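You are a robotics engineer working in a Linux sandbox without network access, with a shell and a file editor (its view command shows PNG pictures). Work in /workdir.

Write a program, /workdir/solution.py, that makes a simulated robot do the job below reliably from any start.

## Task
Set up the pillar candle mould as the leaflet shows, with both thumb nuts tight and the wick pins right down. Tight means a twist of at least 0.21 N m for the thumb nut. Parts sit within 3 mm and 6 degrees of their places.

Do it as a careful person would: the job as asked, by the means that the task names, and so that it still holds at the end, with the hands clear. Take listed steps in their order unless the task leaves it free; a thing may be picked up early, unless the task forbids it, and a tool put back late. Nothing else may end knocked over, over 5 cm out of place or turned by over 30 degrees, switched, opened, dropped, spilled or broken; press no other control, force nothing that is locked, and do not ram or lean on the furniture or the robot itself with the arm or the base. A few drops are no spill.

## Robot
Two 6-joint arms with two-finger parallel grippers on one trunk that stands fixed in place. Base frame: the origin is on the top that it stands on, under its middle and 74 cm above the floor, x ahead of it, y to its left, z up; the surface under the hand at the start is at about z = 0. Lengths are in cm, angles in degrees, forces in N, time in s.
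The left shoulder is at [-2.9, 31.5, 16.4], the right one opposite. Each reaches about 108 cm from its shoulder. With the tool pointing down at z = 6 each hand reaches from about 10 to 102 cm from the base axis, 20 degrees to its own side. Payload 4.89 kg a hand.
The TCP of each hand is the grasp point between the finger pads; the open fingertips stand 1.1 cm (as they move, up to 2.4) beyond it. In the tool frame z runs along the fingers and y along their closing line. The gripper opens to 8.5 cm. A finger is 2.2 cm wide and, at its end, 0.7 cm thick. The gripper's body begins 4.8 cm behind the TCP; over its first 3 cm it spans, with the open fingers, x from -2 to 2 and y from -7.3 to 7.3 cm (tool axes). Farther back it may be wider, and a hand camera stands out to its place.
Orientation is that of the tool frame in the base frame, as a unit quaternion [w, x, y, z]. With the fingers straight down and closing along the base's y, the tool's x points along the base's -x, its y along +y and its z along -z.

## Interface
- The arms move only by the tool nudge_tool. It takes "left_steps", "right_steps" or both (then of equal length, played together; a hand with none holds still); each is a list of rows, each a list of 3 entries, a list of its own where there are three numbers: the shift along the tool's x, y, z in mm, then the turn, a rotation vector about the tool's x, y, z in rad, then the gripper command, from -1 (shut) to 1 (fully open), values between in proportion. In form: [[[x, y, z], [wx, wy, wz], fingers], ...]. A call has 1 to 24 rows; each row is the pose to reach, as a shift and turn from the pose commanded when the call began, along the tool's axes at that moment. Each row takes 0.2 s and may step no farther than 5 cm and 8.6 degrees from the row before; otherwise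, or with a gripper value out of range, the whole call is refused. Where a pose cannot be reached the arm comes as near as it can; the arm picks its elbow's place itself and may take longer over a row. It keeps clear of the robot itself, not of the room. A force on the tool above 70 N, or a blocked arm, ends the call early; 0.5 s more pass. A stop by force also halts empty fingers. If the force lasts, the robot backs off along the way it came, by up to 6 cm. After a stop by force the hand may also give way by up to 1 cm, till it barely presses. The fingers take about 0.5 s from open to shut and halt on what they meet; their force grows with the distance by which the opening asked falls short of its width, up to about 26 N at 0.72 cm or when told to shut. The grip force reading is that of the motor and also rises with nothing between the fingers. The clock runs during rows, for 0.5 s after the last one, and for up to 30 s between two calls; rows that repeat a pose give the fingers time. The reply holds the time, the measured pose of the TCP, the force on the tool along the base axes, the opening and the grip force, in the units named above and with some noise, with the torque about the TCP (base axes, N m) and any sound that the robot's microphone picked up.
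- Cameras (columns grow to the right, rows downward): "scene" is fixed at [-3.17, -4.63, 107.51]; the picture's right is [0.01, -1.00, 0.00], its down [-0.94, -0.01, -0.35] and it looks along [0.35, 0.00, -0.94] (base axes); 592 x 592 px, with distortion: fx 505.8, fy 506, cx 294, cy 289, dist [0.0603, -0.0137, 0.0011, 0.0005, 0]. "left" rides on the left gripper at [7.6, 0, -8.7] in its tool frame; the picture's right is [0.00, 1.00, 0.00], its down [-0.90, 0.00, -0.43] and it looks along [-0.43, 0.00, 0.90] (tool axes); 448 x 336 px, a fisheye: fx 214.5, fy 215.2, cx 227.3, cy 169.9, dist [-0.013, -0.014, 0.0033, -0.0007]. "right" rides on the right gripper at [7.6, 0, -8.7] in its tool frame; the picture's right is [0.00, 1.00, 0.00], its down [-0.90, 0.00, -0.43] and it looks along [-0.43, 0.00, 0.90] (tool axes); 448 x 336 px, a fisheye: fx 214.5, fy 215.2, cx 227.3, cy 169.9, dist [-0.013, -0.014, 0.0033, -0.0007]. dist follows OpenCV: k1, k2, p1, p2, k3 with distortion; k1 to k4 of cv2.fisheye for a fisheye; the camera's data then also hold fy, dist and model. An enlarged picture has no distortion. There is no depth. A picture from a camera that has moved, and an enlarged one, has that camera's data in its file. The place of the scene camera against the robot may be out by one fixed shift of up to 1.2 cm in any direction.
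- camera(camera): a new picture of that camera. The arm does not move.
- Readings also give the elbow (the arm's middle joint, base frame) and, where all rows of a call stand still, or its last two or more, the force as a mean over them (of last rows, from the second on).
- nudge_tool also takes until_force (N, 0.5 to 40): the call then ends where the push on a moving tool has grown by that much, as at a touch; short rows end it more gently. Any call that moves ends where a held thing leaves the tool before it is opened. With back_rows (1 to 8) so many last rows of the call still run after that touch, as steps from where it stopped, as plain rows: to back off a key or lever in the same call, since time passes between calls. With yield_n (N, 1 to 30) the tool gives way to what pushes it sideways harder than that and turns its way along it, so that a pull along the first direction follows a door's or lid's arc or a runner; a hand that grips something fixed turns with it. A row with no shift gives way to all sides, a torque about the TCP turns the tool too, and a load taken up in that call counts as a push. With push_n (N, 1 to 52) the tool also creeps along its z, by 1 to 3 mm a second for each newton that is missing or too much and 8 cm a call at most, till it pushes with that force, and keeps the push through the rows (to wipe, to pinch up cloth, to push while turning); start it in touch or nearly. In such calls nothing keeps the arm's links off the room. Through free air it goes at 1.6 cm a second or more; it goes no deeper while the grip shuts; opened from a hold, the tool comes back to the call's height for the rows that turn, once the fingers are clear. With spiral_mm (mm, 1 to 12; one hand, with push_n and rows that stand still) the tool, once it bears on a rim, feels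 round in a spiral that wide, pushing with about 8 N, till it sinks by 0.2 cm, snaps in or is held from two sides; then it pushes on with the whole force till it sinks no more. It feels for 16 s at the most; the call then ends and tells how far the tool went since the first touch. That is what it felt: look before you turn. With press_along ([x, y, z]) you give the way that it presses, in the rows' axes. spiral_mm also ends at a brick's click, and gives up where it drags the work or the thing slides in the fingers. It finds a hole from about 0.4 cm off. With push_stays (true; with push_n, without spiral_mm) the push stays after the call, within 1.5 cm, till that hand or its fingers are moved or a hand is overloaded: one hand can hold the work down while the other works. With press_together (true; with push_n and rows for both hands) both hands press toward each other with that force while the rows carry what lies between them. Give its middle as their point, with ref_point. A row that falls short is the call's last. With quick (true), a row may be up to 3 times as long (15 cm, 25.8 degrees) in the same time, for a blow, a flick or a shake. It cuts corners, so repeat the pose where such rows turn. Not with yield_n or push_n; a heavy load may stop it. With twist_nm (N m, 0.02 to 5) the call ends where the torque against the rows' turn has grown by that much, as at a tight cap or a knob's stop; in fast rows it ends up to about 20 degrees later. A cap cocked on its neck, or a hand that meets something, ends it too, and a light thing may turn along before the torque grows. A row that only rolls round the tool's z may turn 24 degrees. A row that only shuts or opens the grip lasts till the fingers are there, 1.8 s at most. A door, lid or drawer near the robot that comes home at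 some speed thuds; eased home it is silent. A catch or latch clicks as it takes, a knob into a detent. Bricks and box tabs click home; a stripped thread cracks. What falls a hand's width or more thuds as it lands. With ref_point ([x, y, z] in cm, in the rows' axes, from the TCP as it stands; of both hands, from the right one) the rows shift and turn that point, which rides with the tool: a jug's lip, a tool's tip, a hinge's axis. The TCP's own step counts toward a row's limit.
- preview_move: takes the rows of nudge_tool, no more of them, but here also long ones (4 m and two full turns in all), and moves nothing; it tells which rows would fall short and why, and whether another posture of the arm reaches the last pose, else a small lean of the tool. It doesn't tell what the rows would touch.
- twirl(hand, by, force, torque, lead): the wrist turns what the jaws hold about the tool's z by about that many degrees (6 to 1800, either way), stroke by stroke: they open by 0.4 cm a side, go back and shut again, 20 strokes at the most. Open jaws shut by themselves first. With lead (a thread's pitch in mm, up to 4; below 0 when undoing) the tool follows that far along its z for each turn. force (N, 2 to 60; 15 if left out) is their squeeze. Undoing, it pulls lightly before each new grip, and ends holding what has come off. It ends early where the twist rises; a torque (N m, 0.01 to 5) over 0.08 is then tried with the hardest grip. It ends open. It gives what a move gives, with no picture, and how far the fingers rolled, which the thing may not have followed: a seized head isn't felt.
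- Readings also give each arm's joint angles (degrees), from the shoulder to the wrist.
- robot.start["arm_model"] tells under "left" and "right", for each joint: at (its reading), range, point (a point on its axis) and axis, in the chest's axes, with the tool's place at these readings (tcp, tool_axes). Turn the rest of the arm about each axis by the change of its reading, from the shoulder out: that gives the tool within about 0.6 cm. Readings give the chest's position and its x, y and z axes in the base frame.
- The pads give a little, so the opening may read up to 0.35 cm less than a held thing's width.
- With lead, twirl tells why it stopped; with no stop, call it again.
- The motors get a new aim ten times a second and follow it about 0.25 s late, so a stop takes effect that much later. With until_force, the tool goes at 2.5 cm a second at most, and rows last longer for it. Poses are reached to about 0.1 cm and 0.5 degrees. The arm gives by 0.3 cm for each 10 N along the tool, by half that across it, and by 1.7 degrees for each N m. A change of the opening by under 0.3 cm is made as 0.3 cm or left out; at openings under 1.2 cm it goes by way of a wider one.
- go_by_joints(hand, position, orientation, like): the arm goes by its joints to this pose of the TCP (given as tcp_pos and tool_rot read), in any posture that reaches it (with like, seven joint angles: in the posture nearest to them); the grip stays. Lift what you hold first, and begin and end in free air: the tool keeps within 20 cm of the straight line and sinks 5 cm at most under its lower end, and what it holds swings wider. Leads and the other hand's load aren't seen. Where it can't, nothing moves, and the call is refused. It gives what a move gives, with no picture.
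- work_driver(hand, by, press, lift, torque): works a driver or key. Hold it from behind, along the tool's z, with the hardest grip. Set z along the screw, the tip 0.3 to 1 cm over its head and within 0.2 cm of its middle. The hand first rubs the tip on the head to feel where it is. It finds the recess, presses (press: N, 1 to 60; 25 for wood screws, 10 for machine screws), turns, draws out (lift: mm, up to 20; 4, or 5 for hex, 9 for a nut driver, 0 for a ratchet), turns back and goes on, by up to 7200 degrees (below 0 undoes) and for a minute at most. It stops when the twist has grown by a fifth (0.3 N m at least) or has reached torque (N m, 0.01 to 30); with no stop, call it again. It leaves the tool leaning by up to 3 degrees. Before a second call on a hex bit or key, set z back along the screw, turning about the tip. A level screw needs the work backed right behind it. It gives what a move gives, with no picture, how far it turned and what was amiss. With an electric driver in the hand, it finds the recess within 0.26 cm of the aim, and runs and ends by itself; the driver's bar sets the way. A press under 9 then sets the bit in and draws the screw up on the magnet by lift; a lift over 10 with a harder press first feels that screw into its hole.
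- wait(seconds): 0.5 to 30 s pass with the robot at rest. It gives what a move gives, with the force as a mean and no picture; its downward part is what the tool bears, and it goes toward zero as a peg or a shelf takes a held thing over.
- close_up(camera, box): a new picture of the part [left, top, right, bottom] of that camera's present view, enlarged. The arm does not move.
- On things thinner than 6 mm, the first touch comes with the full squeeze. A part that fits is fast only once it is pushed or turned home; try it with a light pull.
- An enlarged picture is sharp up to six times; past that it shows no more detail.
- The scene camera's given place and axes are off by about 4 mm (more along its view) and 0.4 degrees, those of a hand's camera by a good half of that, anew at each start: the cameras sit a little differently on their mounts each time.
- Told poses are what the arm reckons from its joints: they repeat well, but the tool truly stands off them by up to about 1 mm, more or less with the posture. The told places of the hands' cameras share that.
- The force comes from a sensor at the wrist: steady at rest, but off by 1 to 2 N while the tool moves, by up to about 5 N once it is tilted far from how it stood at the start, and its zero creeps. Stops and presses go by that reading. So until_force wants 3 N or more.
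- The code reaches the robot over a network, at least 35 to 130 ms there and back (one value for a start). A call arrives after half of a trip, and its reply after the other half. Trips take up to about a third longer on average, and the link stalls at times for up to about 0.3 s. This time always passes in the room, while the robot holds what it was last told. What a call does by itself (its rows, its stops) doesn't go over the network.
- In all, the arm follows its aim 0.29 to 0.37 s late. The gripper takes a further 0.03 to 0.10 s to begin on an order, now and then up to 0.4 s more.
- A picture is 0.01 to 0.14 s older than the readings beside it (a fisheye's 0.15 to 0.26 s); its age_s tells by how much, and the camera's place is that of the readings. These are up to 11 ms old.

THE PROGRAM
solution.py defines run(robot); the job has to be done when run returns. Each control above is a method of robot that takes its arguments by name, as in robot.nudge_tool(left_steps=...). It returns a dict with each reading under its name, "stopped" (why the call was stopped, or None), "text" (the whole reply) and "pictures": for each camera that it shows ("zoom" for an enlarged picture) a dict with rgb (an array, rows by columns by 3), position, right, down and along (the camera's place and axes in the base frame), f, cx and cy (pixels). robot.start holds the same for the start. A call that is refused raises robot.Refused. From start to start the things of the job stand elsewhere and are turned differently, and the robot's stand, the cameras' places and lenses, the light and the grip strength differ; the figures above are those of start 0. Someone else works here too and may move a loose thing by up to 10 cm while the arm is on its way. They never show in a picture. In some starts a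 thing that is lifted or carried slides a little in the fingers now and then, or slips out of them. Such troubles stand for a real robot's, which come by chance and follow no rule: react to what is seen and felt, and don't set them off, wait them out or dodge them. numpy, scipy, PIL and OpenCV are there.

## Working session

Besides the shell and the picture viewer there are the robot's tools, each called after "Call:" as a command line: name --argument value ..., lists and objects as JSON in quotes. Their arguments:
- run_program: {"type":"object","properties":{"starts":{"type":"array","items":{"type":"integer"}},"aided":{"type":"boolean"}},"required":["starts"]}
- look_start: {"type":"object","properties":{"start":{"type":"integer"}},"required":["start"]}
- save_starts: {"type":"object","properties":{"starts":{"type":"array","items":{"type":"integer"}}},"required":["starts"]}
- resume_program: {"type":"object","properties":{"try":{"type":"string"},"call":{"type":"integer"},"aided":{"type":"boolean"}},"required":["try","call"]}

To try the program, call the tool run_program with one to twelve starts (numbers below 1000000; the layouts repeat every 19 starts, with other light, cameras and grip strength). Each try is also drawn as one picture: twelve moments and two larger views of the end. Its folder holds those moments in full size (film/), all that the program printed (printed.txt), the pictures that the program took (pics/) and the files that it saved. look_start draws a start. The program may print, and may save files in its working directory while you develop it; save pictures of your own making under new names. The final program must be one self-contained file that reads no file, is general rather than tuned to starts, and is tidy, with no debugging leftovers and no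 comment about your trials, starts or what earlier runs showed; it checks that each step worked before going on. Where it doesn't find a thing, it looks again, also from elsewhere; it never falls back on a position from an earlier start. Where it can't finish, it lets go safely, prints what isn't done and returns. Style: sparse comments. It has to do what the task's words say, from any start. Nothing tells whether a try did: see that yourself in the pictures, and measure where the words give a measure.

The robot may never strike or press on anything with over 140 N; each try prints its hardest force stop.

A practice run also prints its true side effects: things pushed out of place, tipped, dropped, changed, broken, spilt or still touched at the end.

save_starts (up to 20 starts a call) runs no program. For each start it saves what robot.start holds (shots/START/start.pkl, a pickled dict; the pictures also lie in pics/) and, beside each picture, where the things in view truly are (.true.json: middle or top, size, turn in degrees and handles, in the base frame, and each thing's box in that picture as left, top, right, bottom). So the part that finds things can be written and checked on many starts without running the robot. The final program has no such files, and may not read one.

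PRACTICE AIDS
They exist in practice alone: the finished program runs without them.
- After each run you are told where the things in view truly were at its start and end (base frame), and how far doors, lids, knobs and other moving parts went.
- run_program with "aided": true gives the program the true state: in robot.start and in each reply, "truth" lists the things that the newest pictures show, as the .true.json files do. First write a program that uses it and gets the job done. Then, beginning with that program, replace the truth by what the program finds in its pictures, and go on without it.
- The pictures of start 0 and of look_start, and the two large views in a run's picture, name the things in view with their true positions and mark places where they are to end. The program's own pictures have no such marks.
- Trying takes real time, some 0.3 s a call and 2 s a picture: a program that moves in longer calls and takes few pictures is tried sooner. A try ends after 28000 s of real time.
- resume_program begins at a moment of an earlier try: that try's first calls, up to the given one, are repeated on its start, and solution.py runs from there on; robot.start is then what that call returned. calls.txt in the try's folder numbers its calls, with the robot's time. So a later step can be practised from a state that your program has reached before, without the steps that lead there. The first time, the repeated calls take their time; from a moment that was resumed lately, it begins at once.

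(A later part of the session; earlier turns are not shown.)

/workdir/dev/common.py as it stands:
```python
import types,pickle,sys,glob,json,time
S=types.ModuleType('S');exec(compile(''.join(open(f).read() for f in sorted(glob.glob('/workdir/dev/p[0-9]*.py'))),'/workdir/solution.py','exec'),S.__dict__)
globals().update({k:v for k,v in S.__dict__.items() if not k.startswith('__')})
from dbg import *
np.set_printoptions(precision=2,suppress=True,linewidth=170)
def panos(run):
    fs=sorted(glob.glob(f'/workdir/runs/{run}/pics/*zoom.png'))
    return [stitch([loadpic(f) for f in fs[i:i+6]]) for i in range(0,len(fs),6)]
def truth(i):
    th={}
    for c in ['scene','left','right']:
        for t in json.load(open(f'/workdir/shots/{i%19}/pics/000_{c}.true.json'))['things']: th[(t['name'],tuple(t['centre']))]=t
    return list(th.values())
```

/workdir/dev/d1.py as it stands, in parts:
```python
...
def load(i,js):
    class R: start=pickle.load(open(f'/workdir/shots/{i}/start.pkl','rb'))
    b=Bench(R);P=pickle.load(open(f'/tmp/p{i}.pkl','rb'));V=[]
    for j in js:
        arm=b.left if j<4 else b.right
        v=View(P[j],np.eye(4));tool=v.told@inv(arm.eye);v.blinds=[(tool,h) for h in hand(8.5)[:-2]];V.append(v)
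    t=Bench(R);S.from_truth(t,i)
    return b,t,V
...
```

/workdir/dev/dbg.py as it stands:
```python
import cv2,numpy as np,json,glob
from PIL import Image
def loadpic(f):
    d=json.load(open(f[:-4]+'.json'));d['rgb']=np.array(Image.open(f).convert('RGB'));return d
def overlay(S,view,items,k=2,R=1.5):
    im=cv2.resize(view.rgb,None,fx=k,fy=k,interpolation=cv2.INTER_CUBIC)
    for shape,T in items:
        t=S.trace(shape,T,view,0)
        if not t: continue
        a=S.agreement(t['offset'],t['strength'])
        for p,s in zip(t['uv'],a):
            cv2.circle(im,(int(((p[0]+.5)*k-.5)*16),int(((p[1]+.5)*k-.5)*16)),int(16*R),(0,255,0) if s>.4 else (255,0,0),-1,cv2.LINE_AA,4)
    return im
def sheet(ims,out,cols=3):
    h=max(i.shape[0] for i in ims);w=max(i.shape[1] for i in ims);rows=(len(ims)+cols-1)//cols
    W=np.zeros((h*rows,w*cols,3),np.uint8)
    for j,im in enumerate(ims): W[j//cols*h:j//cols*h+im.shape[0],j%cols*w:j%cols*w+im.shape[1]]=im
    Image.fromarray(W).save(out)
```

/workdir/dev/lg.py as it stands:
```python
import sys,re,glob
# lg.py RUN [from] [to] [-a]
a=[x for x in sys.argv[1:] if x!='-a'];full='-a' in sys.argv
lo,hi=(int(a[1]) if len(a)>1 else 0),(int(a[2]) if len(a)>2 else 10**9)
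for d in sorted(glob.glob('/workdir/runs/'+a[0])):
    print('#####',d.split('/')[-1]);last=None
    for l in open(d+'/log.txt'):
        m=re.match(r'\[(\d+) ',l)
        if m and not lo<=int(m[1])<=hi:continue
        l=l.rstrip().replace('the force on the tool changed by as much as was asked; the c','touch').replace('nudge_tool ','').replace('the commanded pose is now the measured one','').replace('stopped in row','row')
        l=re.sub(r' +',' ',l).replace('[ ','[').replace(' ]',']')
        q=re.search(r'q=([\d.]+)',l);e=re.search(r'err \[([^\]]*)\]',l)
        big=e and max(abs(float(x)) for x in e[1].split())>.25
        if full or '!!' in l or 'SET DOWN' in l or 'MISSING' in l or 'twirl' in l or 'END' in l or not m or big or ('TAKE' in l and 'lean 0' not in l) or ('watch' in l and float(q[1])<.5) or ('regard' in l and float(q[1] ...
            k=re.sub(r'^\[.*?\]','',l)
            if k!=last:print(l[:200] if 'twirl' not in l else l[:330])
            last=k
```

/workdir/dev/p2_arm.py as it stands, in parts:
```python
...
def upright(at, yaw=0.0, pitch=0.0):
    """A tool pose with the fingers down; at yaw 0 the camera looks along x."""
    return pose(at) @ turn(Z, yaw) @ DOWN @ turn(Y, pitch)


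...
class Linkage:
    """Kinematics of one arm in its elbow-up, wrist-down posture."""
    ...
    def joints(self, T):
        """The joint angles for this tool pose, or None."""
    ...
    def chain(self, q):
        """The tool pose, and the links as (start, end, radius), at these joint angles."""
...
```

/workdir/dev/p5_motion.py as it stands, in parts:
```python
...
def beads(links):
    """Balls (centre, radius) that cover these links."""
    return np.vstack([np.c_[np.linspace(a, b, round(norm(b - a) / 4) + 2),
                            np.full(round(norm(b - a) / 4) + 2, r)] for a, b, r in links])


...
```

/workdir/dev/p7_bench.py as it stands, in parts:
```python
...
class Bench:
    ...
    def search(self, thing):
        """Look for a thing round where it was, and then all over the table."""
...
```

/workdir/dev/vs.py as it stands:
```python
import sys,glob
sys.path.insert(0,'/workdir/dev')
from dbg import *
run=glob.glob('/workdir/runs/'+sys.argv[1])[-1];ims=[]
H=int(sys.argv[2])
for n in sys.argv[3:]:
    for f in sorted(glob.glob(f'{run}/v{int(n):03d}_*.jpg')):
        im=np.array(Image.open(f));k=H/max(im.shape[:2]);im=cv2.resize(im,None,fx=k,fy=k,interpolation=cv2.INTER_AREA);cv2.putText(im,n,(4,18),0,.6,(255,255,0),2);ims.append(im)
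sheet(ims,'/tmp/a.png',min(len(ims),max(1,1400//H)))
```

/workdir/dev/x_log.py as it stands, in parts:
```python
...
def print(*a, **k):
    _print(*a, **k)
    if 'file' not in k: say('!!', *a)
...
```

```bash
cd /workdir; python3 dev/lg.py '015_start44' 150 900 -a | cut -c1-190 | head -90
```

```text
##### 015_start44
[150 180s] #13 watch mould base (34.44,16.56,0.11) y167 t0.1 q=0.71 mv [0.14 0.13] err [-0.07 -0.03 0.11] tt0
[153 183s] #14 regard round seal (28.09,18.05,2.04) y-23 t1.9 q=0.74 gap 4.12 dg [0.03 -0.02 -0.06 -0.44 -1.39 0.28] err [-0.03 0.06 0.02] tt1
[159 183s] #15 watch mould base (34.44,16.59,0.06) y167 t0.1 q=0.60 mv [0.06 0.13] err [-0.06 -0. 0.06] tt0
[162 186s] #16 regard round seal (27.90,18.08,2.08) y-23 t1.5 q=0.71 gap 4.12 dg [-0.05 -0.01 0.09 0.15 1.57 -0.1] err [-0.08 0.07 0.05] tt0
[168 186s] #17 watch mould base (34.42,16.59,0.06) y167 t0.1 q=0.63 mv [0.07 0.08] err [-0.08 -0. 0.06] tt0
[171 188s] #18 regard round seal (28.01,18.05,1.94) y-23 t1.2 q=0.70 gap 4.12 dg [0.01 -0.02 -0.06 -0.23 -1.19 0.14] err [-0. 0.06 0.02] tt1
[177 188s] #19 watch mould base (34.42,16.58,0.05) y167 t0.1 q=0.61 mv [0.06 0.07] err [-0.08 -0.01 0.05] tt0
[180 191s] #20 regard round seal (28.01,18.17,2.03) y-24 t1.2 q=0.73 gap 4.12 dg [-0.01 0.08 0.02 1.11 0.92 -0.65] err [-0.08 0.06 0.11] tt0
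[186 191s] #21 watch mould base (34.43,16.62,0.06) y167 t0.1 q=0.61 mv [0.07 0.09] err [-0.06 0.03 0.06] tt0
[188 195s] {'until_force': 6} -> row 5 (left hand): touch | [28.19, 17.99, 4.28] [-1.0, -0.4, 1.6] 4.12
[189 197s] {'push_n': 15} -> | [28.21, 17.96, 4.25] [-4.2, -0.6, 14.0] 4.12
[193 201s] #22 watch round seal (27.99,18.05,1.25) y-23 t0.4 q=0.74 mv [0.07 0.44] err [-0.01 0.04 0.03] tt0
[193 201s] == placing the hexagonal seal real 425 cpu 62
[193 201s] TAKE left hexagonal seal (32.63,53.32,1.18) y53 t26.2 lean 20
[196 207s] #23 watch hexagonal seal (32.58,53.39,1.05) y55 t24.9 q=0.71 mv [0.16 1.51] err [0.08 -0.04 0.05] tt25
[209 212s] #24 watch hexagonal seal (32.55,53.38,1.10) y55 t25.0 q=0.62 mv [0.06 0.17] err [0.05 -0.05 0.09] tt25
[213 217s] #25 watch hexagonal seal (32.52,53.36,1.11) y54 t25.2 q=0.70 mv [0.04 0.22] err [0.02 -0.06 0.11] tt25
[219 237s] INSERT hexagonal seal (34.43,16.63,1.26) y-73 t0.1
[221 238s] #26 regard hexagonal seal (34.41,16.70,3.66) y-74 t1.2 q=0.65 gap 3.59 dg [-0.05 -0.03 -0.04 -0.18 0.97 -0.19] err [-0.09 -0.02 0.14] tt1
[227 238s] #27 watch mould base (34.36,16.65,0.15) y167 t0.1 q=0.40 mv [0.17 0.17] err [-0.15 0.05 0.15] tt0
[227 238s] !! placing the hexagonal seal: the mould base isn't where it was
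[265 271s] identify mould base (34.44,16.62,0.06) y167 t0.0 q=0.81 err [-0.06 0.02 0.06] tt0
[266 287s] INSERT hexagonal seal (34.44,16.62,1.26) y-73 t0.0
[268 288s] #28 regard hexagonal seal (34.48,16.71,3.68) y-73 t0.6 q=0.67 gap 3.59 dg [-0.03 0.02 -0.02 -0.1 0.28 0.06] err [-0.11 0.01 0.06] tt0
[274 288s] #29 watch mould base (34.37,16.67,0.14) y167 t0.1 q=0.40 mv [0.16 0.13] err [-0.14 0.07 0.14] tt0
[274 288s] !! placing the hexagonal seal: the mould base isn't where it was
[312 322s] identify mould base (34.45,16.63,0.08) y167 t0.0 q=0.82 err [-0.05 0.03 0.08] tt0
[313 336s] INSERT hexagonal seal (34.45,16.63,1.28) y-73 t0.0
[315 337s] #30 regard hexagonal seal (34.45,16.59,3.76) y-73 t0.1 q=0.67 gap 3.59 dg [-0. -0. -0.01 -0.02 -0.03 -0.01] err [-0.05 -0.01 0.14] tt0
[321 337s] #31 watch mould base (34.36,16.67,0.12) y167 t0.1 q=0.39 mv [0.15 0.16] err [-0.15 0.07 0.12] tt0
[321 337s] !! placing the hexagonal seal: the mould base isn't where it was
[359 370s] identify mould base (34.47,16.64,0.05) y-13 t0.0 q=0.62 err [-0.03 0.04 0.05] tt0
[360 387s] INSERT hexagonal seal (34.47,16.64,1.25) y-73 t0.0
[362 388s] #32 regard hexagonal seal (34.51,16.68,3.41) y-73 t0.5 q=0.69 gap 3.59 dg [0.06 0.01 -0.26 0.34 0.13 -0.09] err [-0.1 -0.02 0.09] tt0
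[368 388s] #33 watch mould base (34.37,16.66,0.10) y-13 t0.1 q=0.26 mv [0.14 0.14] err [-0.13 0.06 0.1] tt0
[368 388s] !! placing the hexagonal seal: the mould base isn't where it was
[406 421s] identify mould base (34.44,16.61,0.09) y167 t0.0 q=0.81 err [-0.06 0.01 0.09] tt0
[407 437s] INSERT hexagonal seal (34.44,16.61,1.29) y-73 t0.0
[409 438s] #34 regard hexagonal seal (34.46,16.68,3.23) y-73 t5.8 q=0.60 gap 3.59 dg [-0.07 0.01 -0.44 0.23 5.77 0.2] err [-0.12 0.09 0.11] tt5
[415 438s] #35 watch mould base (34.38,16.66,0.13) y167 t0.1 q=0.40 mv [0.15 0.11] err [-0.13 0.06 0.13] tt0
[415 438s] !! placing the hexagonal seal: the mould base isn't where it was
[453 472s] identify mould base MISSING
[467 501s] !! sound ['heard: thud']
[467 501s] {} -> row 3 (left hand): the held thing left the tool; the commanded pose is now the | {'heard': 'thud'} [35.97, 13.03, 33.04] [0.4, -0.8, 1.0] 0.0
[467 501s] !! placing the hexagonal seal: the hexagonal seal is not in the hand
[504 526s] identify mould base MISSING
[639 718s] {} -> row 13 (right hand): the arm was blocked (forearm on something outside); the co | [39.88, -38.18, 33.12] [-0.2, 0.0, 0.0] 8.53
[639 718s] !! placing the hexagonal seal: the right arm row 13 (right hand): the arm was blocked (forearm on something outside); 
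[674 735s] identify mould base MISSING
[674 735s] identify clamp board (33.82,-14.76,-0.10) y7 t0.0 q=0.53 err [0.12 -0.26 -0.15] tt0
[674 735s] identify clamp bar (51.55,0.89,1.24) y89 t86.1 q=0.60 err [19.15 7.38 -1.73] tt0
[674 735s] identify thumb nut (36.51,-14.24,1.54) y18 t0.0 q=0.55 err [-0.19 -0.14 0.14] tt0
[674 735s] identify thumb nut (26.37,-14.93,2.22) y45 t40.6 q=0.45 err [-0.15 -0.06 0.62] tt0
[674 735s] identify wick pin (42.13,-21.04,1.77) y-2 t0.0 q=0.56 err [-0.27 -0.04 0.17] tt1
[674 735s] identify wick pin (36.39,-22.37,1.95) y-1 t3.6 q=0.53 err [-0.13 -0.34 0.34] tt1
[674 735s] identify wick pin (30.25,-22.35,2.07) y-0 t0.0 q=0.52 err [-0.25 -0.05 0.47] tt1
[674 735s] #36 identified cpu 42 ['clamp bar']
[691 782s] {} -> row 13 (right hand): the arm was blocked (forearm on something outside); the co | [39.7, -38.09, 33.01] [-0.1, -0.3, -0.3] 8.53
[691 782s] !! placing the hexagonal seal: the right arm row 13 (right hand): the arm was blocked (forearm on something outside); 
[726 800s] identify mould base MISSING
[739 822s] {} -> row 13 (right hand): the arm was blocked (forearm on something outside); the co | [39.61, -38.13, 32.88] [-0.1, 0.0, -0.6] 8.53
[739 822s] !! placing the hexagonal seal: the right arm row 13 (right hand): the arm was blocked (forearm on something outside); 
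[774 839s] identify mould base MISSING
[787 862s] {} -> row 13 (right hand): the arm was blocked (forearm on something outside); the co | [39.53, -38.19, 32.95] [-0.3, -0.1, 0.1] 8.53
[787 862s] !! placing the hexagonal seal: the right arm row 13 (right hand): the arm was blocked (forearm on something outside); 
[822 879s] identify mould base MISSING
[835 902s] {} -> row 13 (right hand): the arm was blocked (forearm on something outside); the co | [39.61, -38.06, 32.92] [-0.1, 0.1, -0.5] 8.53
[835 902s] !! placing the hexagonal seal: the right arm row 13 (right hand): the arm was blocked (forearm on something outside); 
[870 920s] identify mould base MISSING
[883 944s] {} -> row 13 (right hand): the arm was blocked (forearm on something outside); the co | [39.7, -38.08, 32.96] [0.0, -0.1, -0.4] 8.53
[883 944s] !! placing the hexagonal seal: the right arm row 13 (right hand): the arm was blocked (forearm on something outside); 
[883 944s] == drawing back real 1699 cpu 443
[884 947s] !! Not done: placing the hexagonal seal, placing the square seal, placing the round tube, placing the hexagonal tube, placing the square tube, placing the clamp bar, placing the t
[884 947s] END real 1702 cpu 443
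```

View /workdir/runs/015_start44/film.png

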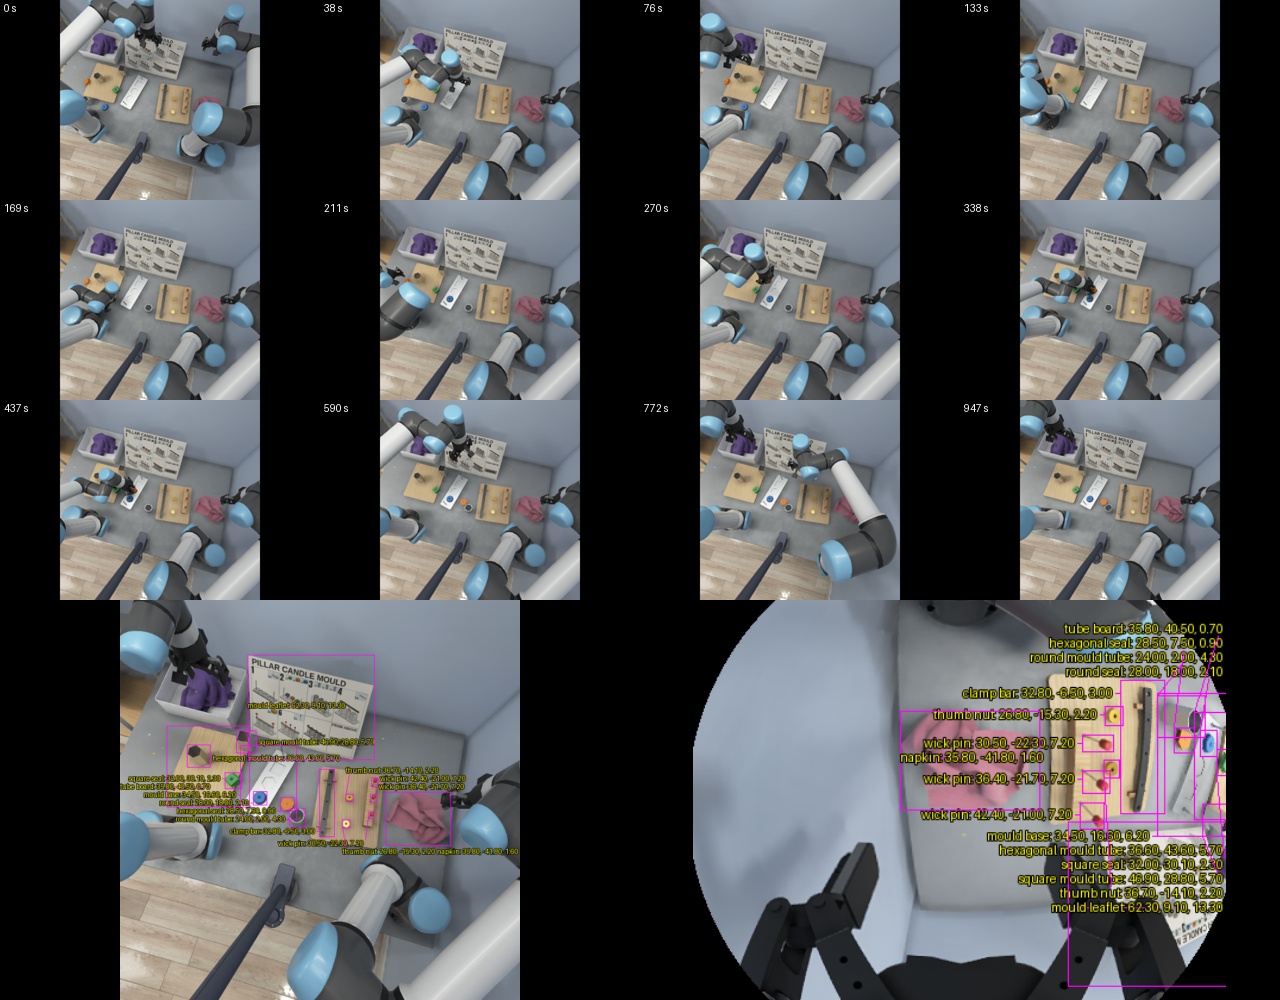

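```bash
cd /workdir; python3 dev/vs.py 015_start44 600 27 21
```

```text
(no output)
```

View /tmp/a.png

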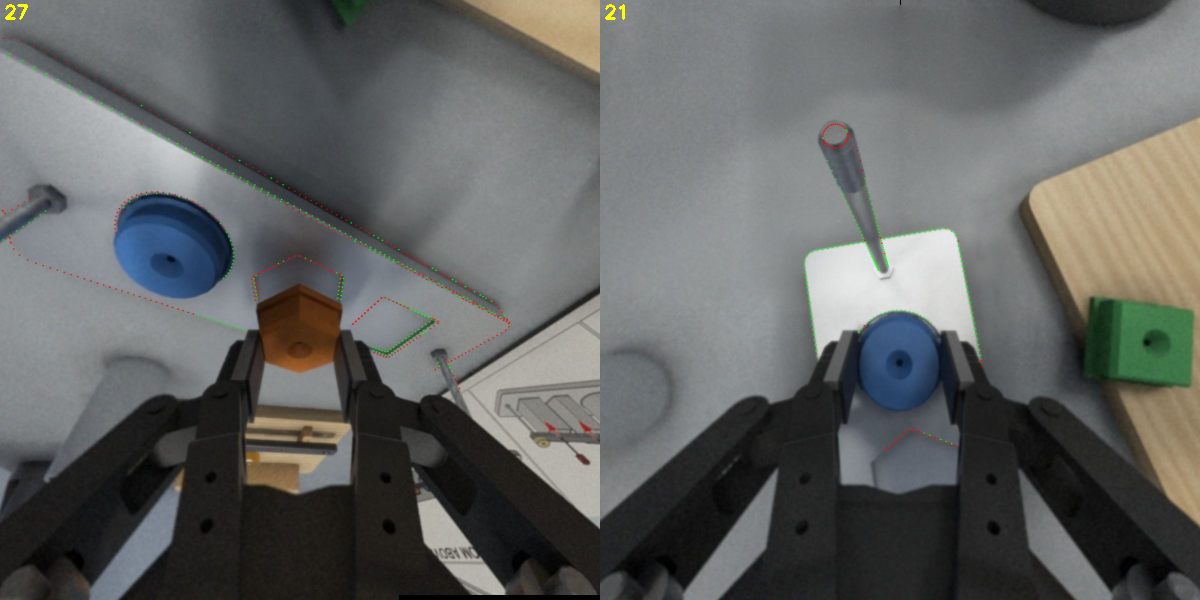

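```bash
cd /workdir; grep -h -B1 "isn't where it was\|isn't seated" runs/01[45]_start*/log.txt | grep 'watch' | cut -c1-170 | sed 's/  */ /g'; python3 - <<'E'
import re,glob,collections,numpy as np
D=collections.defaultdict(list)
for f in glob.glob('/workdir/runs/015_start*/log.txt'):
    for l in open(f):
        m=re.search(r'(watch|regard) (.*?) \(.*q=([\d.]+).*err \[([^\]]*)\]',l)
        if m: D[m[1],m[2]].append((float(m[3]),*map(float,m[4].split())))
for k,v in sorted(D.items()):
    v=np.array(v);print(k,len(v),'q',np.percentile(v[:,0],[0,5,25,50]).round(2),'exy',np.percentile(np.hypot(v[:,1],v[:,2]),[50,90,100]).round(2),'ez',np.percentile(v[:,3],[0,10,50,90,100]).round(2))
E
```

```text
[141 141s] #11 watch hexagonal seal (47.78,40.60,1.41) y-23 t0.0 q=0.04 mv [0.18 0.36] err [ 5.78 2.8 -0.01] tt0
[460 387s] #59 watch mould base (32.75,-1.62,0.11) y-39 t0.0 q=0.08 mv [0.48 0.5 ] err [0.75 1.28 0.11] tt0
[523 455s] #64 watch square tube (26.33,0.58,1.66) y-31 t1.1 q=0.15 mv [0.15 1.13] err [ 2.42 -1.01 -1.39] tt0
[227 238s] #27 watch mould base (34.36,16.65,0.15) y167 t0.1 q=0.40 mv [0.17 0.17] err [-0.15 0.05 0.15] tt0
[274 288s] #29 watch mould base (34.37,16.67,0.14) y167 t0.1 q=0.40 mv [0.16 0.13] err [-0.14 0.07 0.14] tt0
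[321 337s] #31 watch mould base (34.36,16.67,0.12) y167 t0.1 q=0.39 mv [0.15 0.16] err [-0.15 0.07 0.12] tt0
[368 388s] #33 watch mould base (34.37,16.66,0.10) y-13 t0.1 q=0.26 mv [0.14 0.14] err [-0.13 0.06 0.1 ] tt0
[415 438s] #35 watch mould base (34.38,16.66,0.13) y167 t0.1 q=0.40 mv [0.15 0.11] err [-0.13 0.06 0.13] tt0
[265 257s] #32 watch round tube (24.07,15.93,-0.01) y-30 t0.0 q=0.01 mv [0.09 0. ] err [ 8.07 0.93 -0.06] tt0
[122 137s] #9 watch round seal (22.51,18.84,1.40) y-31 t0.0 q=0.04 mv [0.34 0.01] err [-5.19 -1.06 -0.02] tt0
('regard', 'clamp bar') 14 q [0.59 0.6  0.65 0.74] exy [0.05 0.09 0.12] ez [-0.09 -0.07  0.    0.14  0.15]
('regard', 'hexagonal seal') 19 q [0.6  0.64 0.67 0.69] exy [0.1  0.15 0.16] ez [-0.09 -0.02  0.04  0.15  0.23]
('regard', 'hexagonal tube') 15 q [0.67 0.68 0.69 0.71] exy [0.1  0.15 0.17] ez [-0.1  -0.1  -0.01  0.09  0.15]
('regard', 'round seal') 19 q [0.64 0.64 0.69 0.71] exy [0.07 0.15 0.24] ez [-0.08 -0.05  0.02  0.13  0.14]
('regard', 'round tube') 26 q [0.65 0.66 0.7  0.76] exy [0.09 0.16 0.18] ez [-0.17 -0.12 -0.03  0.06  0.1 ]
('regard', 'square seal') 18 q [0.66 0.67 0.68 0.72] exy [0.11 0.15 0.16] ez [-0.11 -0.06  0.06  0.13  0.14]
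('regard', 'square tube') 25 q [0.03 0.05 0.66 0.71] exy [0.09 1.17 1.91] ez [-0.09 -0.08  0.02  0.13  2.44]
('regard', 'thumb nut') 24 q [0.72 0.73 0.76 0.79] exy [0.05 0.1  0.15] ez [-0.24 -0.13 -0.06  0.07  0.11]
('regard', 'wick pin') 47 q [0.57 0.59 0.62 0.66] exy [0.2  0.26 0.34] ez [-0.38 -0.35 -0.27 -0.11 -0.08]
('watch', 'clamp bar') 97 q [0.57 0.6  0.66 0.72] exy [0.07 0.13 0.16] ez [-0.12 -0.08  0.01  0.13  0.32]
('watch', 'hexagonal seal') 33 q [0.04 0.62 0.75 0.79] exy [0.09 0.12 6.42] ez [-0.02  0.    0.07  0.15  0.19]
('watch', 'hexagonal tube') 28 q [0.6  0.62 0.68 0.7 ] exy [0.11 0.15 0.17] ez [-0.21 -0.15 -0.1  -0.04  0.03]
('watch', 'mould base') 234 q [0.08 0.58 0.67 0.73] exy [0.09 0.16 1.48] ez [-0.11 -0.06  0.01  0.08  0.15]
('watch', 'round seal') 37 q [0.04 0.7  0.74 0.79] exy [0.1  0.15 5.3 ] ez [-0.12 -0.07 -0.02  0.04  0.07]
('watch', 'round tube') 53 q [0.01 0.58 0.62 0.69] exy [0.11 0.2  8.12] ez [-0.31 -0.21 -0.12 -0.02  0.06]
('watch', 'square seal') 32 q [0.65 0.69 0.73 0.79] exy [0.08 0.13 0.15] ez [-0.02  0.    0.06  0.12  0.18]
('watch', 'square tube') 44 q [0.15 0.62 0.66 0.71] exy [0.09 0.16 2.62] ez [-1.39 -0.19 -0.06  0.06  0.09]
('watch', 'thumb nut') 174 q [0.6  0.63 0.68 0.74] exy [0.07 0.12 0.18] ez [-0.15 -0.11 -0.03  0.07  0.16]
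('watch', 'wick pin') 91 q [0.43 0.56 0.61 0.64] exy [0.09 0.16 0.49] ez [-0.35 -0.3  -0.17  0.06  0.11]
```

```bash
cd /workdir; python3 dev/lg.py '015_start38' | cut -c1-260 | head -70
```

```text
##### 015_start38
[76 76s] TAKE left round seal (24.06,29.50,1.32) y79 t0.0 lean 10
[125 131s] TAKE left hexagonal seal (47.63,40.58,1.35) y-23 t0.0 lean 10
[141 141s] #11 watch hexagonal seal (47.78,40.60,1.41) y-23 t0.0 q=0.04 mv [0.18 0.36] err [5.78 2.8 -0.01] tt0
[141 141s] !! placing the hexagonal seal: the hexagonal seal isn't where it was
[177 164s] TAKE left hexagonal seal (42.05,37.77,1.39) y-23 t0.0 lean 10
[269 236s] !! placing the square seal: the square seal didn't go in
[271 239s] SET DOWN square seal
[333 290s] #39 watch round tube (18.41,17.04,-0.26) y-38 t0.2 q=0.65 mv [0.28 0.16] err [0.02 -0.07 -0.31] tt0
[456 387s] #58 regard square tube (27.87,3.07,4.99) y-40 t0.6 q=0.03 gap 4.43 dg [0. 0. 0. 0. 0. 0.] err [1.05 -1.57 2.44] tt14
[460 387s] #59 watch mould base (32.75,-1.62,0.11) y-39 t0.0 q=0.08 mv [0.48 0.5] err [0.75 1.28 0.11] tt0
[460 387s] !! placing the square tube: the mould base isn't where it was
[502 437s] #60 regard square tube (26.62,0.49,5.77) y-31 t0.9 q=0.03 gap 4.43 dg [0. 0. 0. 0. 0. 0.] err [1.36 -1.34 2.22] tt14
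[510 440s] #62 regard square tube (26.31,0.38,3.21) y-31 t0.3 q=0.11 gap 4.4 dg [0. 0. 0. 0. 0. 0.] err [1.5 -1. -0.04] tt11
[523 455s] #64 watch square tube (26.33,0.58,1.66) y-31 t1.1 q=0.15 mv [0.15 1.13] err [2.42 -1.01 -1.39] tt0
[523 455s] !! placing the square tube: the square tube isn't seated
[804 785s] twirl {'hand': 'right', 'by': 1080.0, 'torque': 0.15, 'lead': np.float64(1.0)} -> | fingers rolled: 1060.0 strokes: 7 [21.92, 2.9, 13.92] [0.5, -0.6, -0.4] 4.13
[805 846s] twirl {'hand': 'right', 'by': 1080.0, 'torque': 0.15, 'lead': np.float64(1.0)} -> | fingers rolled: 900.0 strokes: 6 [21.9, 2.89, 13.55] [0.3, -0.4, -0.5] 4.08
[824 926s] twirl {'hand': 'right', 'by': 891.0, 'torque': 0.15, 'lead': np.float64(1.0)} -> | fingers rolled: 891.0 strokes: 7 [41.87, -8.89, 14.11] [0.4, -0.4, -0.4] 4.13
[825 987s] twirl {'hand': 'right', 'by': 891.0, 'torque': 0.15, 'lead': np.float64(1.0)} -> | fingers rolled: 891.0 strokes: 7 [41.89, -8.91, 13.77] [0.5, -0.8, -0.3] 4.13
[826 1024s] twirl {'hand': 'right', 'by': 891.0, 'torque': 0.15, 'lead': np.float64(1.0)} -> the twist at the wrist rose to the torque asked for | fingers rolled: 399.0 strokes: 5 stopped: the twist at the wrist rose to the torque asked for [41.88, -8.95, 13.6
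[845 1073s] twirl {'hand': 'right', 'by': 891.0, 'torque': 0.33, 'lead': np.float64(1.0)} -> the twist at the wrist rose to the torque asked for | fingers rolled: 204.0 strokes: 5 stopped: the twist at the wrist rose to the torque asked for [21.84, 2.89, 13.69
[864 1101s] twirl {'hand': 'right', 'by': 891.0, 'torque': 0.33, 'lead': np.float64(1.0)} -> the twist at the wrist rose to the torque asked for | fingers rolled: 0.0 strokes: 2 stopped: the twist at the wrist rose to the torque asked for [41.88, -8.95, 13.66]
[883 1128s] twirl {'hand': 'right', 'by': 891.0, 'torque': 0.33, 'lead': np.float64(1.0)} -> the twist at the wrist rose to the torque asked for | fingers rolled: 0.0 strokes: 2 stopped: the twist at the wrist rose to the torque asked for [21.81, 2.84, 13.67] 
[891 1136s] #124 watch wick pin (31.83,-34.97,1.31) y-12 t0.4 q=0.62 mv [0.22 0.37] err [0.12 -0.03 -0.29] tt1
[904 1140s] #125 watch wick pin (31.85,-34.94,1.33) y-12 t0.4 q=0.62 mv [0.17 0.38] err [0.15 0. -0.27] tt1
[914 1155s] #127 regard wick pin (37.87,-6.31,13.14) y30 t1.7 q=0.66 gap 1.35 dg [0.42 -0.07 0.04 -0.32 -1.75 -0.] err [0.32 0.11 -0.27] tt1
[923 1158s] #130 regard wick pin (37.27,-6.52,11.21) y29 t1.5 q=0.69 gap 1.35 dg [-0.31 0.03 -0.01 0.18 1.69 0.] err [0.2 0.05 -0.3] tt1
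[932 1161s] #133 regard wick pin (37.70,-6.39,11.30) y30 t0.7 q=0.65 gap 1.35 dg [0.15 -0.01 0.03 -0.11 -0.79 -0.] err [0.24 0.09 -0.3] tt0
[965 1197s] #140 watch wick pin (43.87,-34.89,1.31) y-8 t0.1 q=0.59 mv [0.22 0.15] err [0.16 0.02 -0.29] tt1
[978 1201s] #141 watch wick pin (43.85,-34.88,1.29) y-8 t0.1 q=0.60 mv [0.21 0.15] err [0.14 0.03 -0.31] tt1
[988 1216s] #143 regard wick pin (32.25,-2.87,12.79) y39 t1.1 q=0.77 gap 1.35 dg [0.27 -0.12 -0.05 -0.71 -1.01 -0.] err [0.14 0.12 -0.31] tt1
[995 1219s] #146 regard wick pin (31.94,-3.16,11.18) y40 t0.3 q=0.70 gap 1.35 dg [0.01 0. -0.04 0.11 -0.02 -0.] err [0.24 0.18 -0.32] tt0
[1002 1222s] #149 regard wick pin (31.93,-2.92,11.30) y40 t0.6 q=0.67 gap 1.35 dg [0.12 -0. 0.01 0.12 -0.63 -0.01] err [0.21 0.13 -0.3] tt0
[1037 1258s] #156 watch wick pin (37.88,-34.93,1.29) y-9 t0.3 q=0.63 mv [0.26 0.34] err [0.17 -0. -0.31] tt1
[1050 1262s] #157 watch wick pin (37.87,-34.97,1.30) y-9 t0.3 q=0.62 mv [0.22 0.34] err [0.16 -0.04 -0.3] tt1
[1060 1278s] #159 regard wick pin (26.36,0.51,12.95) y49 t1.1 q=0.75 gap 1.35 dg [0.22 -0.03 -0.08 -0.08 -0.69 -0.] err [0.19 0.13 -0.36] tt1
[1067 1281s] #162 regard wick pin (26.28,0.25,11.31) y50 t0.1 q=0.67 gap 1.35 dg [-0. 0.02 0.01 0.04 -0.07 -0.] err [0.18 0.15 -0.29] tt0
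[1094 1316s] !! The mould is set up.
[1094 1316s] END real 2523 cpu 130
```

```bash
cd /workdir; python3 dev/lg.py '015_start38' 236 275 -a | cut -c1-170; python3 dev/lg.py '015_start45' | cut -c1-170 | grep -v "can't get\|identified" | tail -14; python3 dev/lg.py '015_start39' | grep -v 'wick pin (\|twirl' | cut -c1-170| tail -8;  python3 dev/lg.py '015_start49' | grep -v 'wick pin (\|twirl' | cut -c1-170| tail -12
```

```text
##### 015_start38
[241 214s] #22 watch square seal (46.28,31.30,1.42) y-26 t0.0 q=0.72 mv [0.04 0.04] err [-0.02 -0. -0.] tt0
[245 219s] #23 watch square seal (46.26,31.28,1.41) y-26 t0.0 q=0.72 mv [0.03 0.04] err [-0.04 -0.02 -0.01] tt0
[249 227s] INSERT square seal (27.81,2.96,1.16) y-39 t0.1
[251 228s] #24 regard square seal (27.78,2.91,3.59) y-39 t0.3 q=0.67 gap 3.75 dg [0.03 -0.06 0.05 -0.23 0.14 -0.24] err [-0.11 -0.09 0.07] tt0
[257 228s] #25 watch mould base (32.95,-1.23,-0.03) y-39 t0.1 q=0.63 mv [0.05 0.12] err [-0.06 -0.02 -0.03] tt0
[260 231s] #26 regard square seal (27.83,3.04,1.98) y-39 t0.6 q=0.68 gap 3.75 dg [-0.05 0.02 0.03 -0.21 0.36 -0.06] err [-0.07 -0.06 0.06] tt1
[266 231s] #27 watch mould base (32.95,-1.22,-0.01) y-39 t0.1 q=0.64 mv [0.02 0.15] err [-0.05 -0.01 -0.01] tt0
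[268 235s] {'until_force': 6} -> row 4 (left hand): touch | [27.84, 2.92, 4.32] [-0.9, -0.2, -0.1] 3.81
[269 236s] {'push_n': 15} -> | [27.8, 2.97, 4.26] [-3.6, 4.2, 13.7] 3.81
[269 236s] !! placing the square seal: the square seal didn't go in
[271 239s] SET DOWN square seal
[273 240s] #28 regard square seal (27.87,2.88,2.47) y-39 t0.3 q=0.77 gap 3.81 dg [0.1 -0. -0.11 -0.16 -0.17 0.14] err [-0.03 -0.11 -0.05] tt0
[380 383s] TAKE left square tube (30.32,15.65,2.20) y-14 t90.0 lean 70
[404 402s] SET DOWN square tube
[417 413s] TAKE left square tube (32.06,9.69,2.26) y127 t90.0 lean 30
[598 601s] !! sound ['heard: thud']
[598 601s] !! placing the thumb nut: the thumb nut is not in the hand
[648 638s] identify thumb nut (13.21,1.79,1.33) y20 t0.0 q=0.75 err [0.11 0.09 -0.27] tt180
[673 661s] identify thumb nut (13.08,1.75,1.28) y21 t0.0 q=0.75 err [-0.02 0.05 -0.32] tt180
[723 708s] identify thumb nut (13.07,1.74,1.30) y21 t0.0 q=0.76 err [-0.03 0.04 -0.3] tt180
[773 755s] identify thumb nut (13.05,1.76,1.33) y21 t0.0 q=0.76 err [-0.05 0.06 -0.27] tt180
[823 802s] identify thumb nut (13.05,1.74,1.34) y22 t0.0 q=0.75 err [-0.05 0.04 -0.26] tt180
[848 824s] identify thumb nut (13.21,1.79,1.33) y-7 t0.0 q=0.75 err [0.11 0.09 -0.27] tt180
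[873 848s] identify thumb nut (13.07,1.74,1.32) y-8 t0.0 q=0.76 err [-0.03 0.04 -0.28] tt180
[874 855s] !! Not done: placing the thumb nut, running a thumb nut down, tightening the thumb nuts, setting the round tube's wick pin, setting the hexagonal tube's wick p
[874 855s] END real 1365 cpu 179
[76 76s] TAKE left round seal (21.86,32.93,1.54) y-50 t0.0 lean 10
[332 292s] TAKE left square tube (28.98,53.62,2.23) y45 t90.0 lean 45
[355 314s] SET DOWN square tube
[496 480s] !! placing the clamp bar: the clamp bar is not in the hand
[626 594s] TAKE right thumb nut (22.83,-27.55,1.42) y55 t0.0 lean 10
[955 1221s] !! setting the square tube's wick pin: the wick pin didn't go in
[994 1264s] !! The mould is set up.
[994 1264s] END real 2453 cpu 125
##### 015_start49
[70 78s] TAKE left round tube (18.02,30.69,-0.08) y-60 t0.0 lean 20
[93 116s] SET DOWN round tube
[122 137s] #9 watch round seal (22.51,18.84,1.40) y-31 t0.0 q=0.04 mv [0.34 0.01] err [-5.19 -1.06 -0.02] tt0
[122 137s] !! placing the round seal: the round seal isn't where it was
[182 187s] !! placing the round seal: the round seal is not in the hand
[315 284s] TAKE left square seal (42.06,13.18,1.31) y-97 t30.1 lean 10
[684 624s] !! placing the thumb nut: the thumb nut is not in the hand
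[1065 1290s] !! The mould is set up.
[1065 1290s] END real 2472 cpu 124
```

```bash
cd /workdir; python3 dev/lg.py '015_start45' 570 600 -a | cut -c1-170; python3 dev/lg.py '015_start39' 470 500 -a | cut -c1-170;python3 dev/lg.py '015_start39' 925 994 -a | cut -c1-170;  python3 dev/lg.py '015_start49' 160 185 -a | cut -c1-170; python3 dev/lg.py '015_start49' 670 690 -a | cut -c1-170
```

```text
##### 015_start45
[573 574s] #71 watch clamp bar (25.06,-0.85,10.31) y-29 t0.1 q=0.74 mv [0.08 0.26] err [-0.04 -0.05 0.11] tt0
[573 574s] == placing the thumb nut real 1004 cpu 127
[573 574s] TAKE right thumb nut (23.73,-27.50,1.35) y-44 t0.0 lean 0
[576 578s] #72 watch thumb nut (23.75,-27.50,1.43) y-45 t0.0 q=0.73 mv [0.03 1.14] err [-0.05 -0. 0.03] tt0
[589 583s] #73 watch thumb nut (23.75,-27.51,1.45) y-45 t0.0 q=0.78 mv [0.06 0.07] err [-0.05 -0.01 0.05] tt0
[593 588s] #74 watch thumb nut (23.77,-27.53,1.47) y-45 t0.0 q=0.87 mv [0.07 0.17] err [-0.03 -0.03 0.07] tt0
[598 601s] !! sound ['heard: thud']
[598 601s] {} -> row 17 (right hand): the held thing left the tool; the commanded pose is now th | {'heard': 'thud'} [14.82, 4.7, 17.18] [0.0, -0.2, 0.2] 0.0
[598 601s] !! placing the thumb nut: the thumb nut is not in the hand
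##### 015_start39
[470 428s] identify clamp board (30.50,-26.64,0.05) y2 t0.0 q=0.85 err [-0.1 0.06 0.] tt0
[470 428s] identify clamp bar (30.29,-18.65,2.73) y2 t0.0 q=0.74 err [-0.11 0.05 0.13] tt0
[470 428s] identify thumb nut (33.50,-26.57,1.46) y17 t0.0 q=0.71 err [-0.1 0.13 0.06] tt0
[470 428s] identify thumb nut (22.83,-27.55,1.42) y25 t0.0 q=0.71 err [-0.07 0.05 0.02] tt0
[470 428s] identify wick pin (32.50,-34.06,1.60) y-1 t0.0 q=0.63 err [-0.1 0.14 0.] tt1
[470 428s] identify wick pin (26.50,-34.19,1.61) y-2 t0.0 q=0.61 err [-0.2 0.11 0.01] tt1
[470 428s] identify wick pin (38.53,-33.87,1.58) y2 t0.0 q=0.56 err [-0.17 0.13 -0.02] tt1
[470 428s] #58 identified cpu 24 []
[470 428s] TAKE right clamp bar (30.29,-18.65,2.73) y2 t0.0 lean 0
[474 465s] #59 watch clamp bar (30.34,-18.67,2.55) y2 t0.0 q=0.72 mv [0.07 0.01] err [-0.06 0.03 -0.05] tt0
[488 470s] #60 watch clamp bar (30.35,-18.68,2.58) y2 t0.0 q=0.73 mv [0.02 0.03] err [-0.05 0.02 -0.02] tt0
[493 476s] #61 watch clamp bar (30.37,-18.68,2.58) y2 t0.0 q=0.75 mv [0.03 0.01] err [-0.03 0.02 -0.02] tt0
[496 480s] {} -> row 2 (right hand): the held thing left the tool; the commanded pose is now the | [30.34, -18.69, 6.54] [0.2, -0.6, 0.6] 0.0
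[496 480s] !! placing the clamp bar: the clamp bar is not in the hand
##### 015_start39
[932 1199s] #151 watch wick pin (38.67,-33.94,1.30) y-8 t0.2 q=0.62 mv [0.2 0.22] err [0.06 0.08 -0.3] tt1
[936 1205s] #152 watch wick pin (38.72,-33.94,1.36) y-8 t0.2 q=0.67 mv [0.15 0.2] err [0.11 0.08 -0.24] tt1
[940 1213s] INSERT wick pin (23.79,-4.24,2.61) y51 t0.1
[942 1214s] #153 regard wick pin (24.11,-4.14,12.89) y51 t1.8 q=0.62 gap 1.36 dg [0.37 -0.09 -0.11 -0.68 -1.7 0.] err [0.04 0.19 -0.32] tt2
[944 1214s] #154 watch mould base (28.77,0.07,0.02) y41 t0.0 q=0.87 mv [0.04 0.01] err [-0.13 0.07 0.02] tt0
[946 1214s] #155 watch clamp bar (28.79,0.08,10.26) y41 t0.1 q=0.68 mv [0.05 0.09] err [-0.11 0.08 0.06] tt0
[949 1218s] #156 regard wick pin (23.72,-4.14,11.49) y51 t0.6 q=0.61 gap 1.36 dg [0. 0. 0.05 0.12 0.01 -0.] err [0.06 0.21 -0.31] tt1
[951 1218s] #157 watch mould base (28.79,0.09,0.03) y41 t0.0 q=0.87 mv [0.04 0.02] err [-0.11 0.09 0.03] tt0
[953 1218s] #158 watch clamp bar (28.80,0.09,10.30) y41 t0.1 q=0.64 mv [0.06 0.11] err [-0.1 0.09 0.1] tt0
[955 1221s] {'until_force': 4} -> row 5 (right hand): the force on the tool changed by as much as was asked; the | [23.8, -4.26, 22.97] [0.4, 0.2, 1.8] 1.36
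[955 1221s] !! setting the square tube's wick pin: the wick pin didn't go in
[958 1224s] INSERT wick pin (23.78,-4.21,2.61) y51 t0.0
[960 1225s] #159 regard wick pin (23.82,-4.17,12.97) y50 t0.1 q=0.59 gap 1.36 dg [-0.02 0.04 -0.1 -0. 0.28 0.] err [0.11 0.24 -0.33] tt0
[962 1225s] #160 watch mould base (28.74,0.07,0.03) y41 t0.0 q=0.87 mv [0.06 0.02] err [-0.16 0.07 0.03] tt0
[964 1225s] #161 watch clamp bar (28.77,0.07,10.28) y41 t0.1 q=0.67 mv [0.05 0.1] err [-0.13 0.07 0.08] tt0
[967 1228s] #162 regard wick pin (23.67,-4.16,11.52) y51 t0.6 q=0.57 gap 1.36 dg [-0.03 -0.03 0.09 0.22 -0.06 -0.01] err [0.11 0.19 -0.28] tt1
[969 1228s] #163 watch mould base (28.78,0.05,0.02) y41 t0.0 q=0.87 mv [0.05 0.03] err [-0.12 0.06 0.02] tt0
[971 1228s] #164 watch clamp bar (28.79,0.06,10.28) y41 t0.1 q=0.66 mv [0.06 0.12] err [-0.11 0.06 0.08] tt0
[974 1238s] {'until_force': 4} -> row 12 (right hand): the force on the tool changed by as much as was asked; the | [23.83, -4.22, 15.13] [0.0, 0.2, 0.6] 1.36
[978 1242s] #165 watch wick pin (23.89,-4.13,1.58) y51 t0.4 q=0.63 mv [1.09 0.49] err [-0.05 0.06 0.08] tt0
[982 1245s] #166 watch mould base (28.79,0.05,0.01) y41 t0.0 q=0.83 mv [0.01 0.06] err [-0.11 0.05 0.01] tt0
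[984 1245s] #167 watch clamp bar (28.82,0.05,10.33) y41 t0.1 q=0.59 mv [0.13 0.15] err [-0.08 0.05 0.13] tt0
[987 1251s] {'until_force': 6.0} -> row 11 (right hand): the force on the tool changed by as much as was asked; the | [23.82, -4.21, 15.11] [0.6, 0.7, 1.4] 0.0
[988 1253s] {'push_n': 30} -> | [23.82, -4.2, 15.09] [-4.8, -5.8, 30.0] 0.0
[989 1255s] {'push_n': 52} -> | [23.82, -4.2, 15.07] [-8.7, -10.4, 53.7] 0.0
[993 1260s] #168 watch wick pin (23.78,-4.23,1.58) y41 t0.3 q=0.58 mv [0.02 0.33] err [-0.1 -0.01 0.08] tt0
[993 1260s] == drawing back real 2450 cpu 125
[994 1264s] !! The mould is set up.
[994 1264s] END real 2453 cpu 125
##### 015_start49
[161 167s] #11 watch round seal (27.82,19.94,1.35) y-19 t0.0 q=0.83 mv [0.06 0.02] err [0.12 0.04 -0.07] tt0
[174 172s] #12 watch round seal (27.85,19.92,1.40) y-19 t0.0 q=0.80 mv [0.03 0.01] err [0.15 0.02 -0.02] tt0
[178 177s] #13 watch round seal (27.85,19.94,1.41) y-19 t0.0 q=0.76 mv [0.02 0.03] err [0.15 0.04 -0.01] tt0
[182 187s] {} -> row 23 (left hand): the held thing left the tool; the commanded pose is now the | [33.03, 4.19, 7.33] [-0.4, 0.1, 0.3] 0.0
[182 187s] !! placing the round seal: the round seal is not in the hand
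##### 015_start49
[677 615s] #81 watch thumb nut (38.81,-32.51,1.33) y15 t0.0 q=0.72 mv [0.07 0.18] err [0.01 -0.01 -0.07] tt0
[681 620s] #82 watch thumb nut (38.83,-32.49,1.31) y15 t0.0 q=0.79 mv [0.09 0.04] err [0.03 0.01 -0.09] tt0
[684 624s] {} -> row 5 (right hand): the held thing left the tool; the commanded pose is now the | [38.75, -32.51, 8.57] [-1.2, 0.1, -0.5] 0.0
[684 624s] !! placing the thumb nut: the thumb nut is not in the hand
```

```bash
cd /workdir; sed -n '257,274p' runs/015_start38/calls.txt | cut -c1-150; ls runs/015_start38 | grep -v '^v[0-9]' | tr '\n' ' '; ls runs/015_start38/pics | sed -n '1,4p'; for s in 38 39 40 42 45 48 49; do grep -h -A1 "push_n': 15" runs/015_start$s/log.txt | grep -v '^--' | head -6 | sed 's/  */ /g' | awk 'NR%2{a=$9 $10 $11 $12; getline b; split(b,c," "); print a, c[5],c[6],c[7],c[10]}' ; done; cd dev; python3 - <<'E'
from common import *
st=pickle.load(open('/workdir/shots/6/start.pkl','rb'));L=Linkage(st,'right')
for p,y in [((39.88,-38.18,33.12),-60),((39.88,-38.18,33.12),-50),((32,-42,34),0),((34,-36,34),0),((38,-28,33),0),((30,-30,33),-140),((32,-16,33),-90)]:
    q=L.joints(upright(p,y));b=beads(L.chain(q)[1]);print(p,q.round(),[(round(min(a[1],c[1])-r,1)) for a,c,r in L.chain(q)[1]])
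E
```

```text
257 229.1 s close_up
258 230.4 s nudge_tool
259 231.4 s wait
260 231.5 s close_up
261 231.7 s close_up
262 231.8 s close_up
263 231.9 s close_up
264 231.9 s close_up
265 232.0 s close_up
266 232.1 s close_up
267 233.2 s nudge_tool
268 234.6 s nudge_tool
269 236.4 s nudge_tool
270 237.5 s wait
271 238.6 s nudge_tool
272 239.7 s wait
273 239.8 s close_up
274 243.1 s nudge_tool
calls.txt film film.png log.txt pics printed.txt solution.py state0.pkl state1.pkl state1034.pkl state1093.pkl state125.pkl state225.pkl state330.pkl state379.pkl state429.pkl state605.pkl state706.pkl state747.pkl state792.pkl state812.pkl state833.pkl state852.pkl state871.pkl state888.pkl state962.pkl 000_left.json
000_left.png
000_right.json
000_right.png
-5.32,4.25][-3.4,2.8, round seal (38.08,-5.41,1.15) q=0.77
-1.21,4.19][-2.9,2.4, hexagonal seal (32.91,-1.18,1.22) q=0.86
2.97,4.26][-3.6,4.2, the square seal: seal
4.01,4.91][-2.4,3.1, 30} -> | 4.81]
0.05,4.16][-2.8,4.8, hexagonal seal (28.96,-0.04,1.36) q=0.84
-4.22,4.49][-0.8,4.1, square seal (23.87,-4.28,1.34) q=0.79
-14.91,3.94][-3.5,2.9, round seal (28.63,-14.93,1.15) q=0.69
-9.17,4.06][-1.0,3.3, hexagonal seal (31.99,-9.16,1.27) q=0.79
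-3.56,4.12][-0.2,2.7, square seal (35.36,-3.49,1.25) q=0.65
0.56,4.17][-2.7,3.2, round seal (40.18,0.68,1.25) q=0.75
-3.53,4.18][-6.4,3.2, hexagonal seal (35.21,-3.51,1.40) q=0.83
-7.8,4.12][0.6,2.4, square seal (30.13,-7.78,1.39) q=0.79
-3.99,4.16][0.4,1.1, round seal (30.99,-4.13,1.21) q=0.75
-0.91,4.13][-2.8,3.1, hexagonal seal (25.17,-0.84,1.32) q=0.78
2.27,4.14][0.1,-1.5, square seal (19.41,2.36,1.34) q=0.67
4.92,4.17][1.0,2.1, round seal (36.57,5.26,1.15) q=0.70
2.74,4.08][-3.0,2.7, hexagonal seal (30.40,2.81,1.27) q=0.86
0.3,4.0][-3.8,1.7, square seal (24.30,0.40,1.27) q=0.72
4.19,3.93][-0.2,0.0, round seal (33.02,4.22,1.20) q=0.79
-2.31,4.14][-5.5,4.5, hexagonal seal (32.22,-2.29,1.31) q=0.85
-8.66,4.23][-2.2,0.7, square seal (31.53,-8.84,1.28) q=0.73
(39.88, -38.18, 33.12) [-17. -25. 111.  87.  90.  43.] [np.float64(-49.0), np.float64(-50.6), np.float64(-34.8), np.float64(-43.4), np.float64(-53.1), np.float64(-54.9), np.float64(-43.0), np.float64(-42.7)]
(39.88, -38.18, 33.12) [-17. -25. 111.  87.  90.  33.] [np.float64(-49.0), np.float64(-50.6), np.float64(-34.8), np.float64(-43.4), np.float64(-53.1), np.float64(-54.9), np.float64(-43.0), np.float64(-42.7)]
(32, -42, 34) [-31. -38. 116.  78.  90. -31.] [np.float64(-49.0), np.float64(-50.6), np.float64(-36.2), np.float64(-35.1), np.float64(-53.3), np.float64(-54.8), np.float64(-46.8), np.float64(-46.5)]
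(34, -36, 34) [-16. -33. 114.  81.  90. -16.] [np.float64(-49.0), np.float64(-50.6), np.float64(-34.7), np.float64(-42.1), np.float64(-51.2), np.float64(-52.9), np.float64(-40.8), np.float64(-40.5)]
(38, -28, 33) [  1. -23. 111.  87.  90.   1.] [np.float64(-49.0), np.float64(-50.6), np.float64(-34.5), np.float64(-48.8), np.float64(-47.3), np.float64(-48.4), np.float64(-33.0), np.float64(-32.5)]
(30, -30, 33) [ -3. -37. 117.  80.  90. 137.] [np.float64(-49.0), np.float64(-50.6), np.float64(-34.2), np.float64(-47.0), np.float64(-47.8), np.float64(-49.6), np.float64(-34.8), np.float64(-34.5)]
(32, -16, 33) [ 24. -21. 109.  88.  90. 114.] [np.float64(-49.0), np.float64(-50.6), np.float64(-41.3), np.float64(-54.5), np.float64(-53.0), np.float64(-38.9), np.float64(-25.6), np.float64(-20.5)]
```

```bash
cd /workdir; python3 dev/vs.py 015_start39 640 156 152
```

```text
(no output)
```

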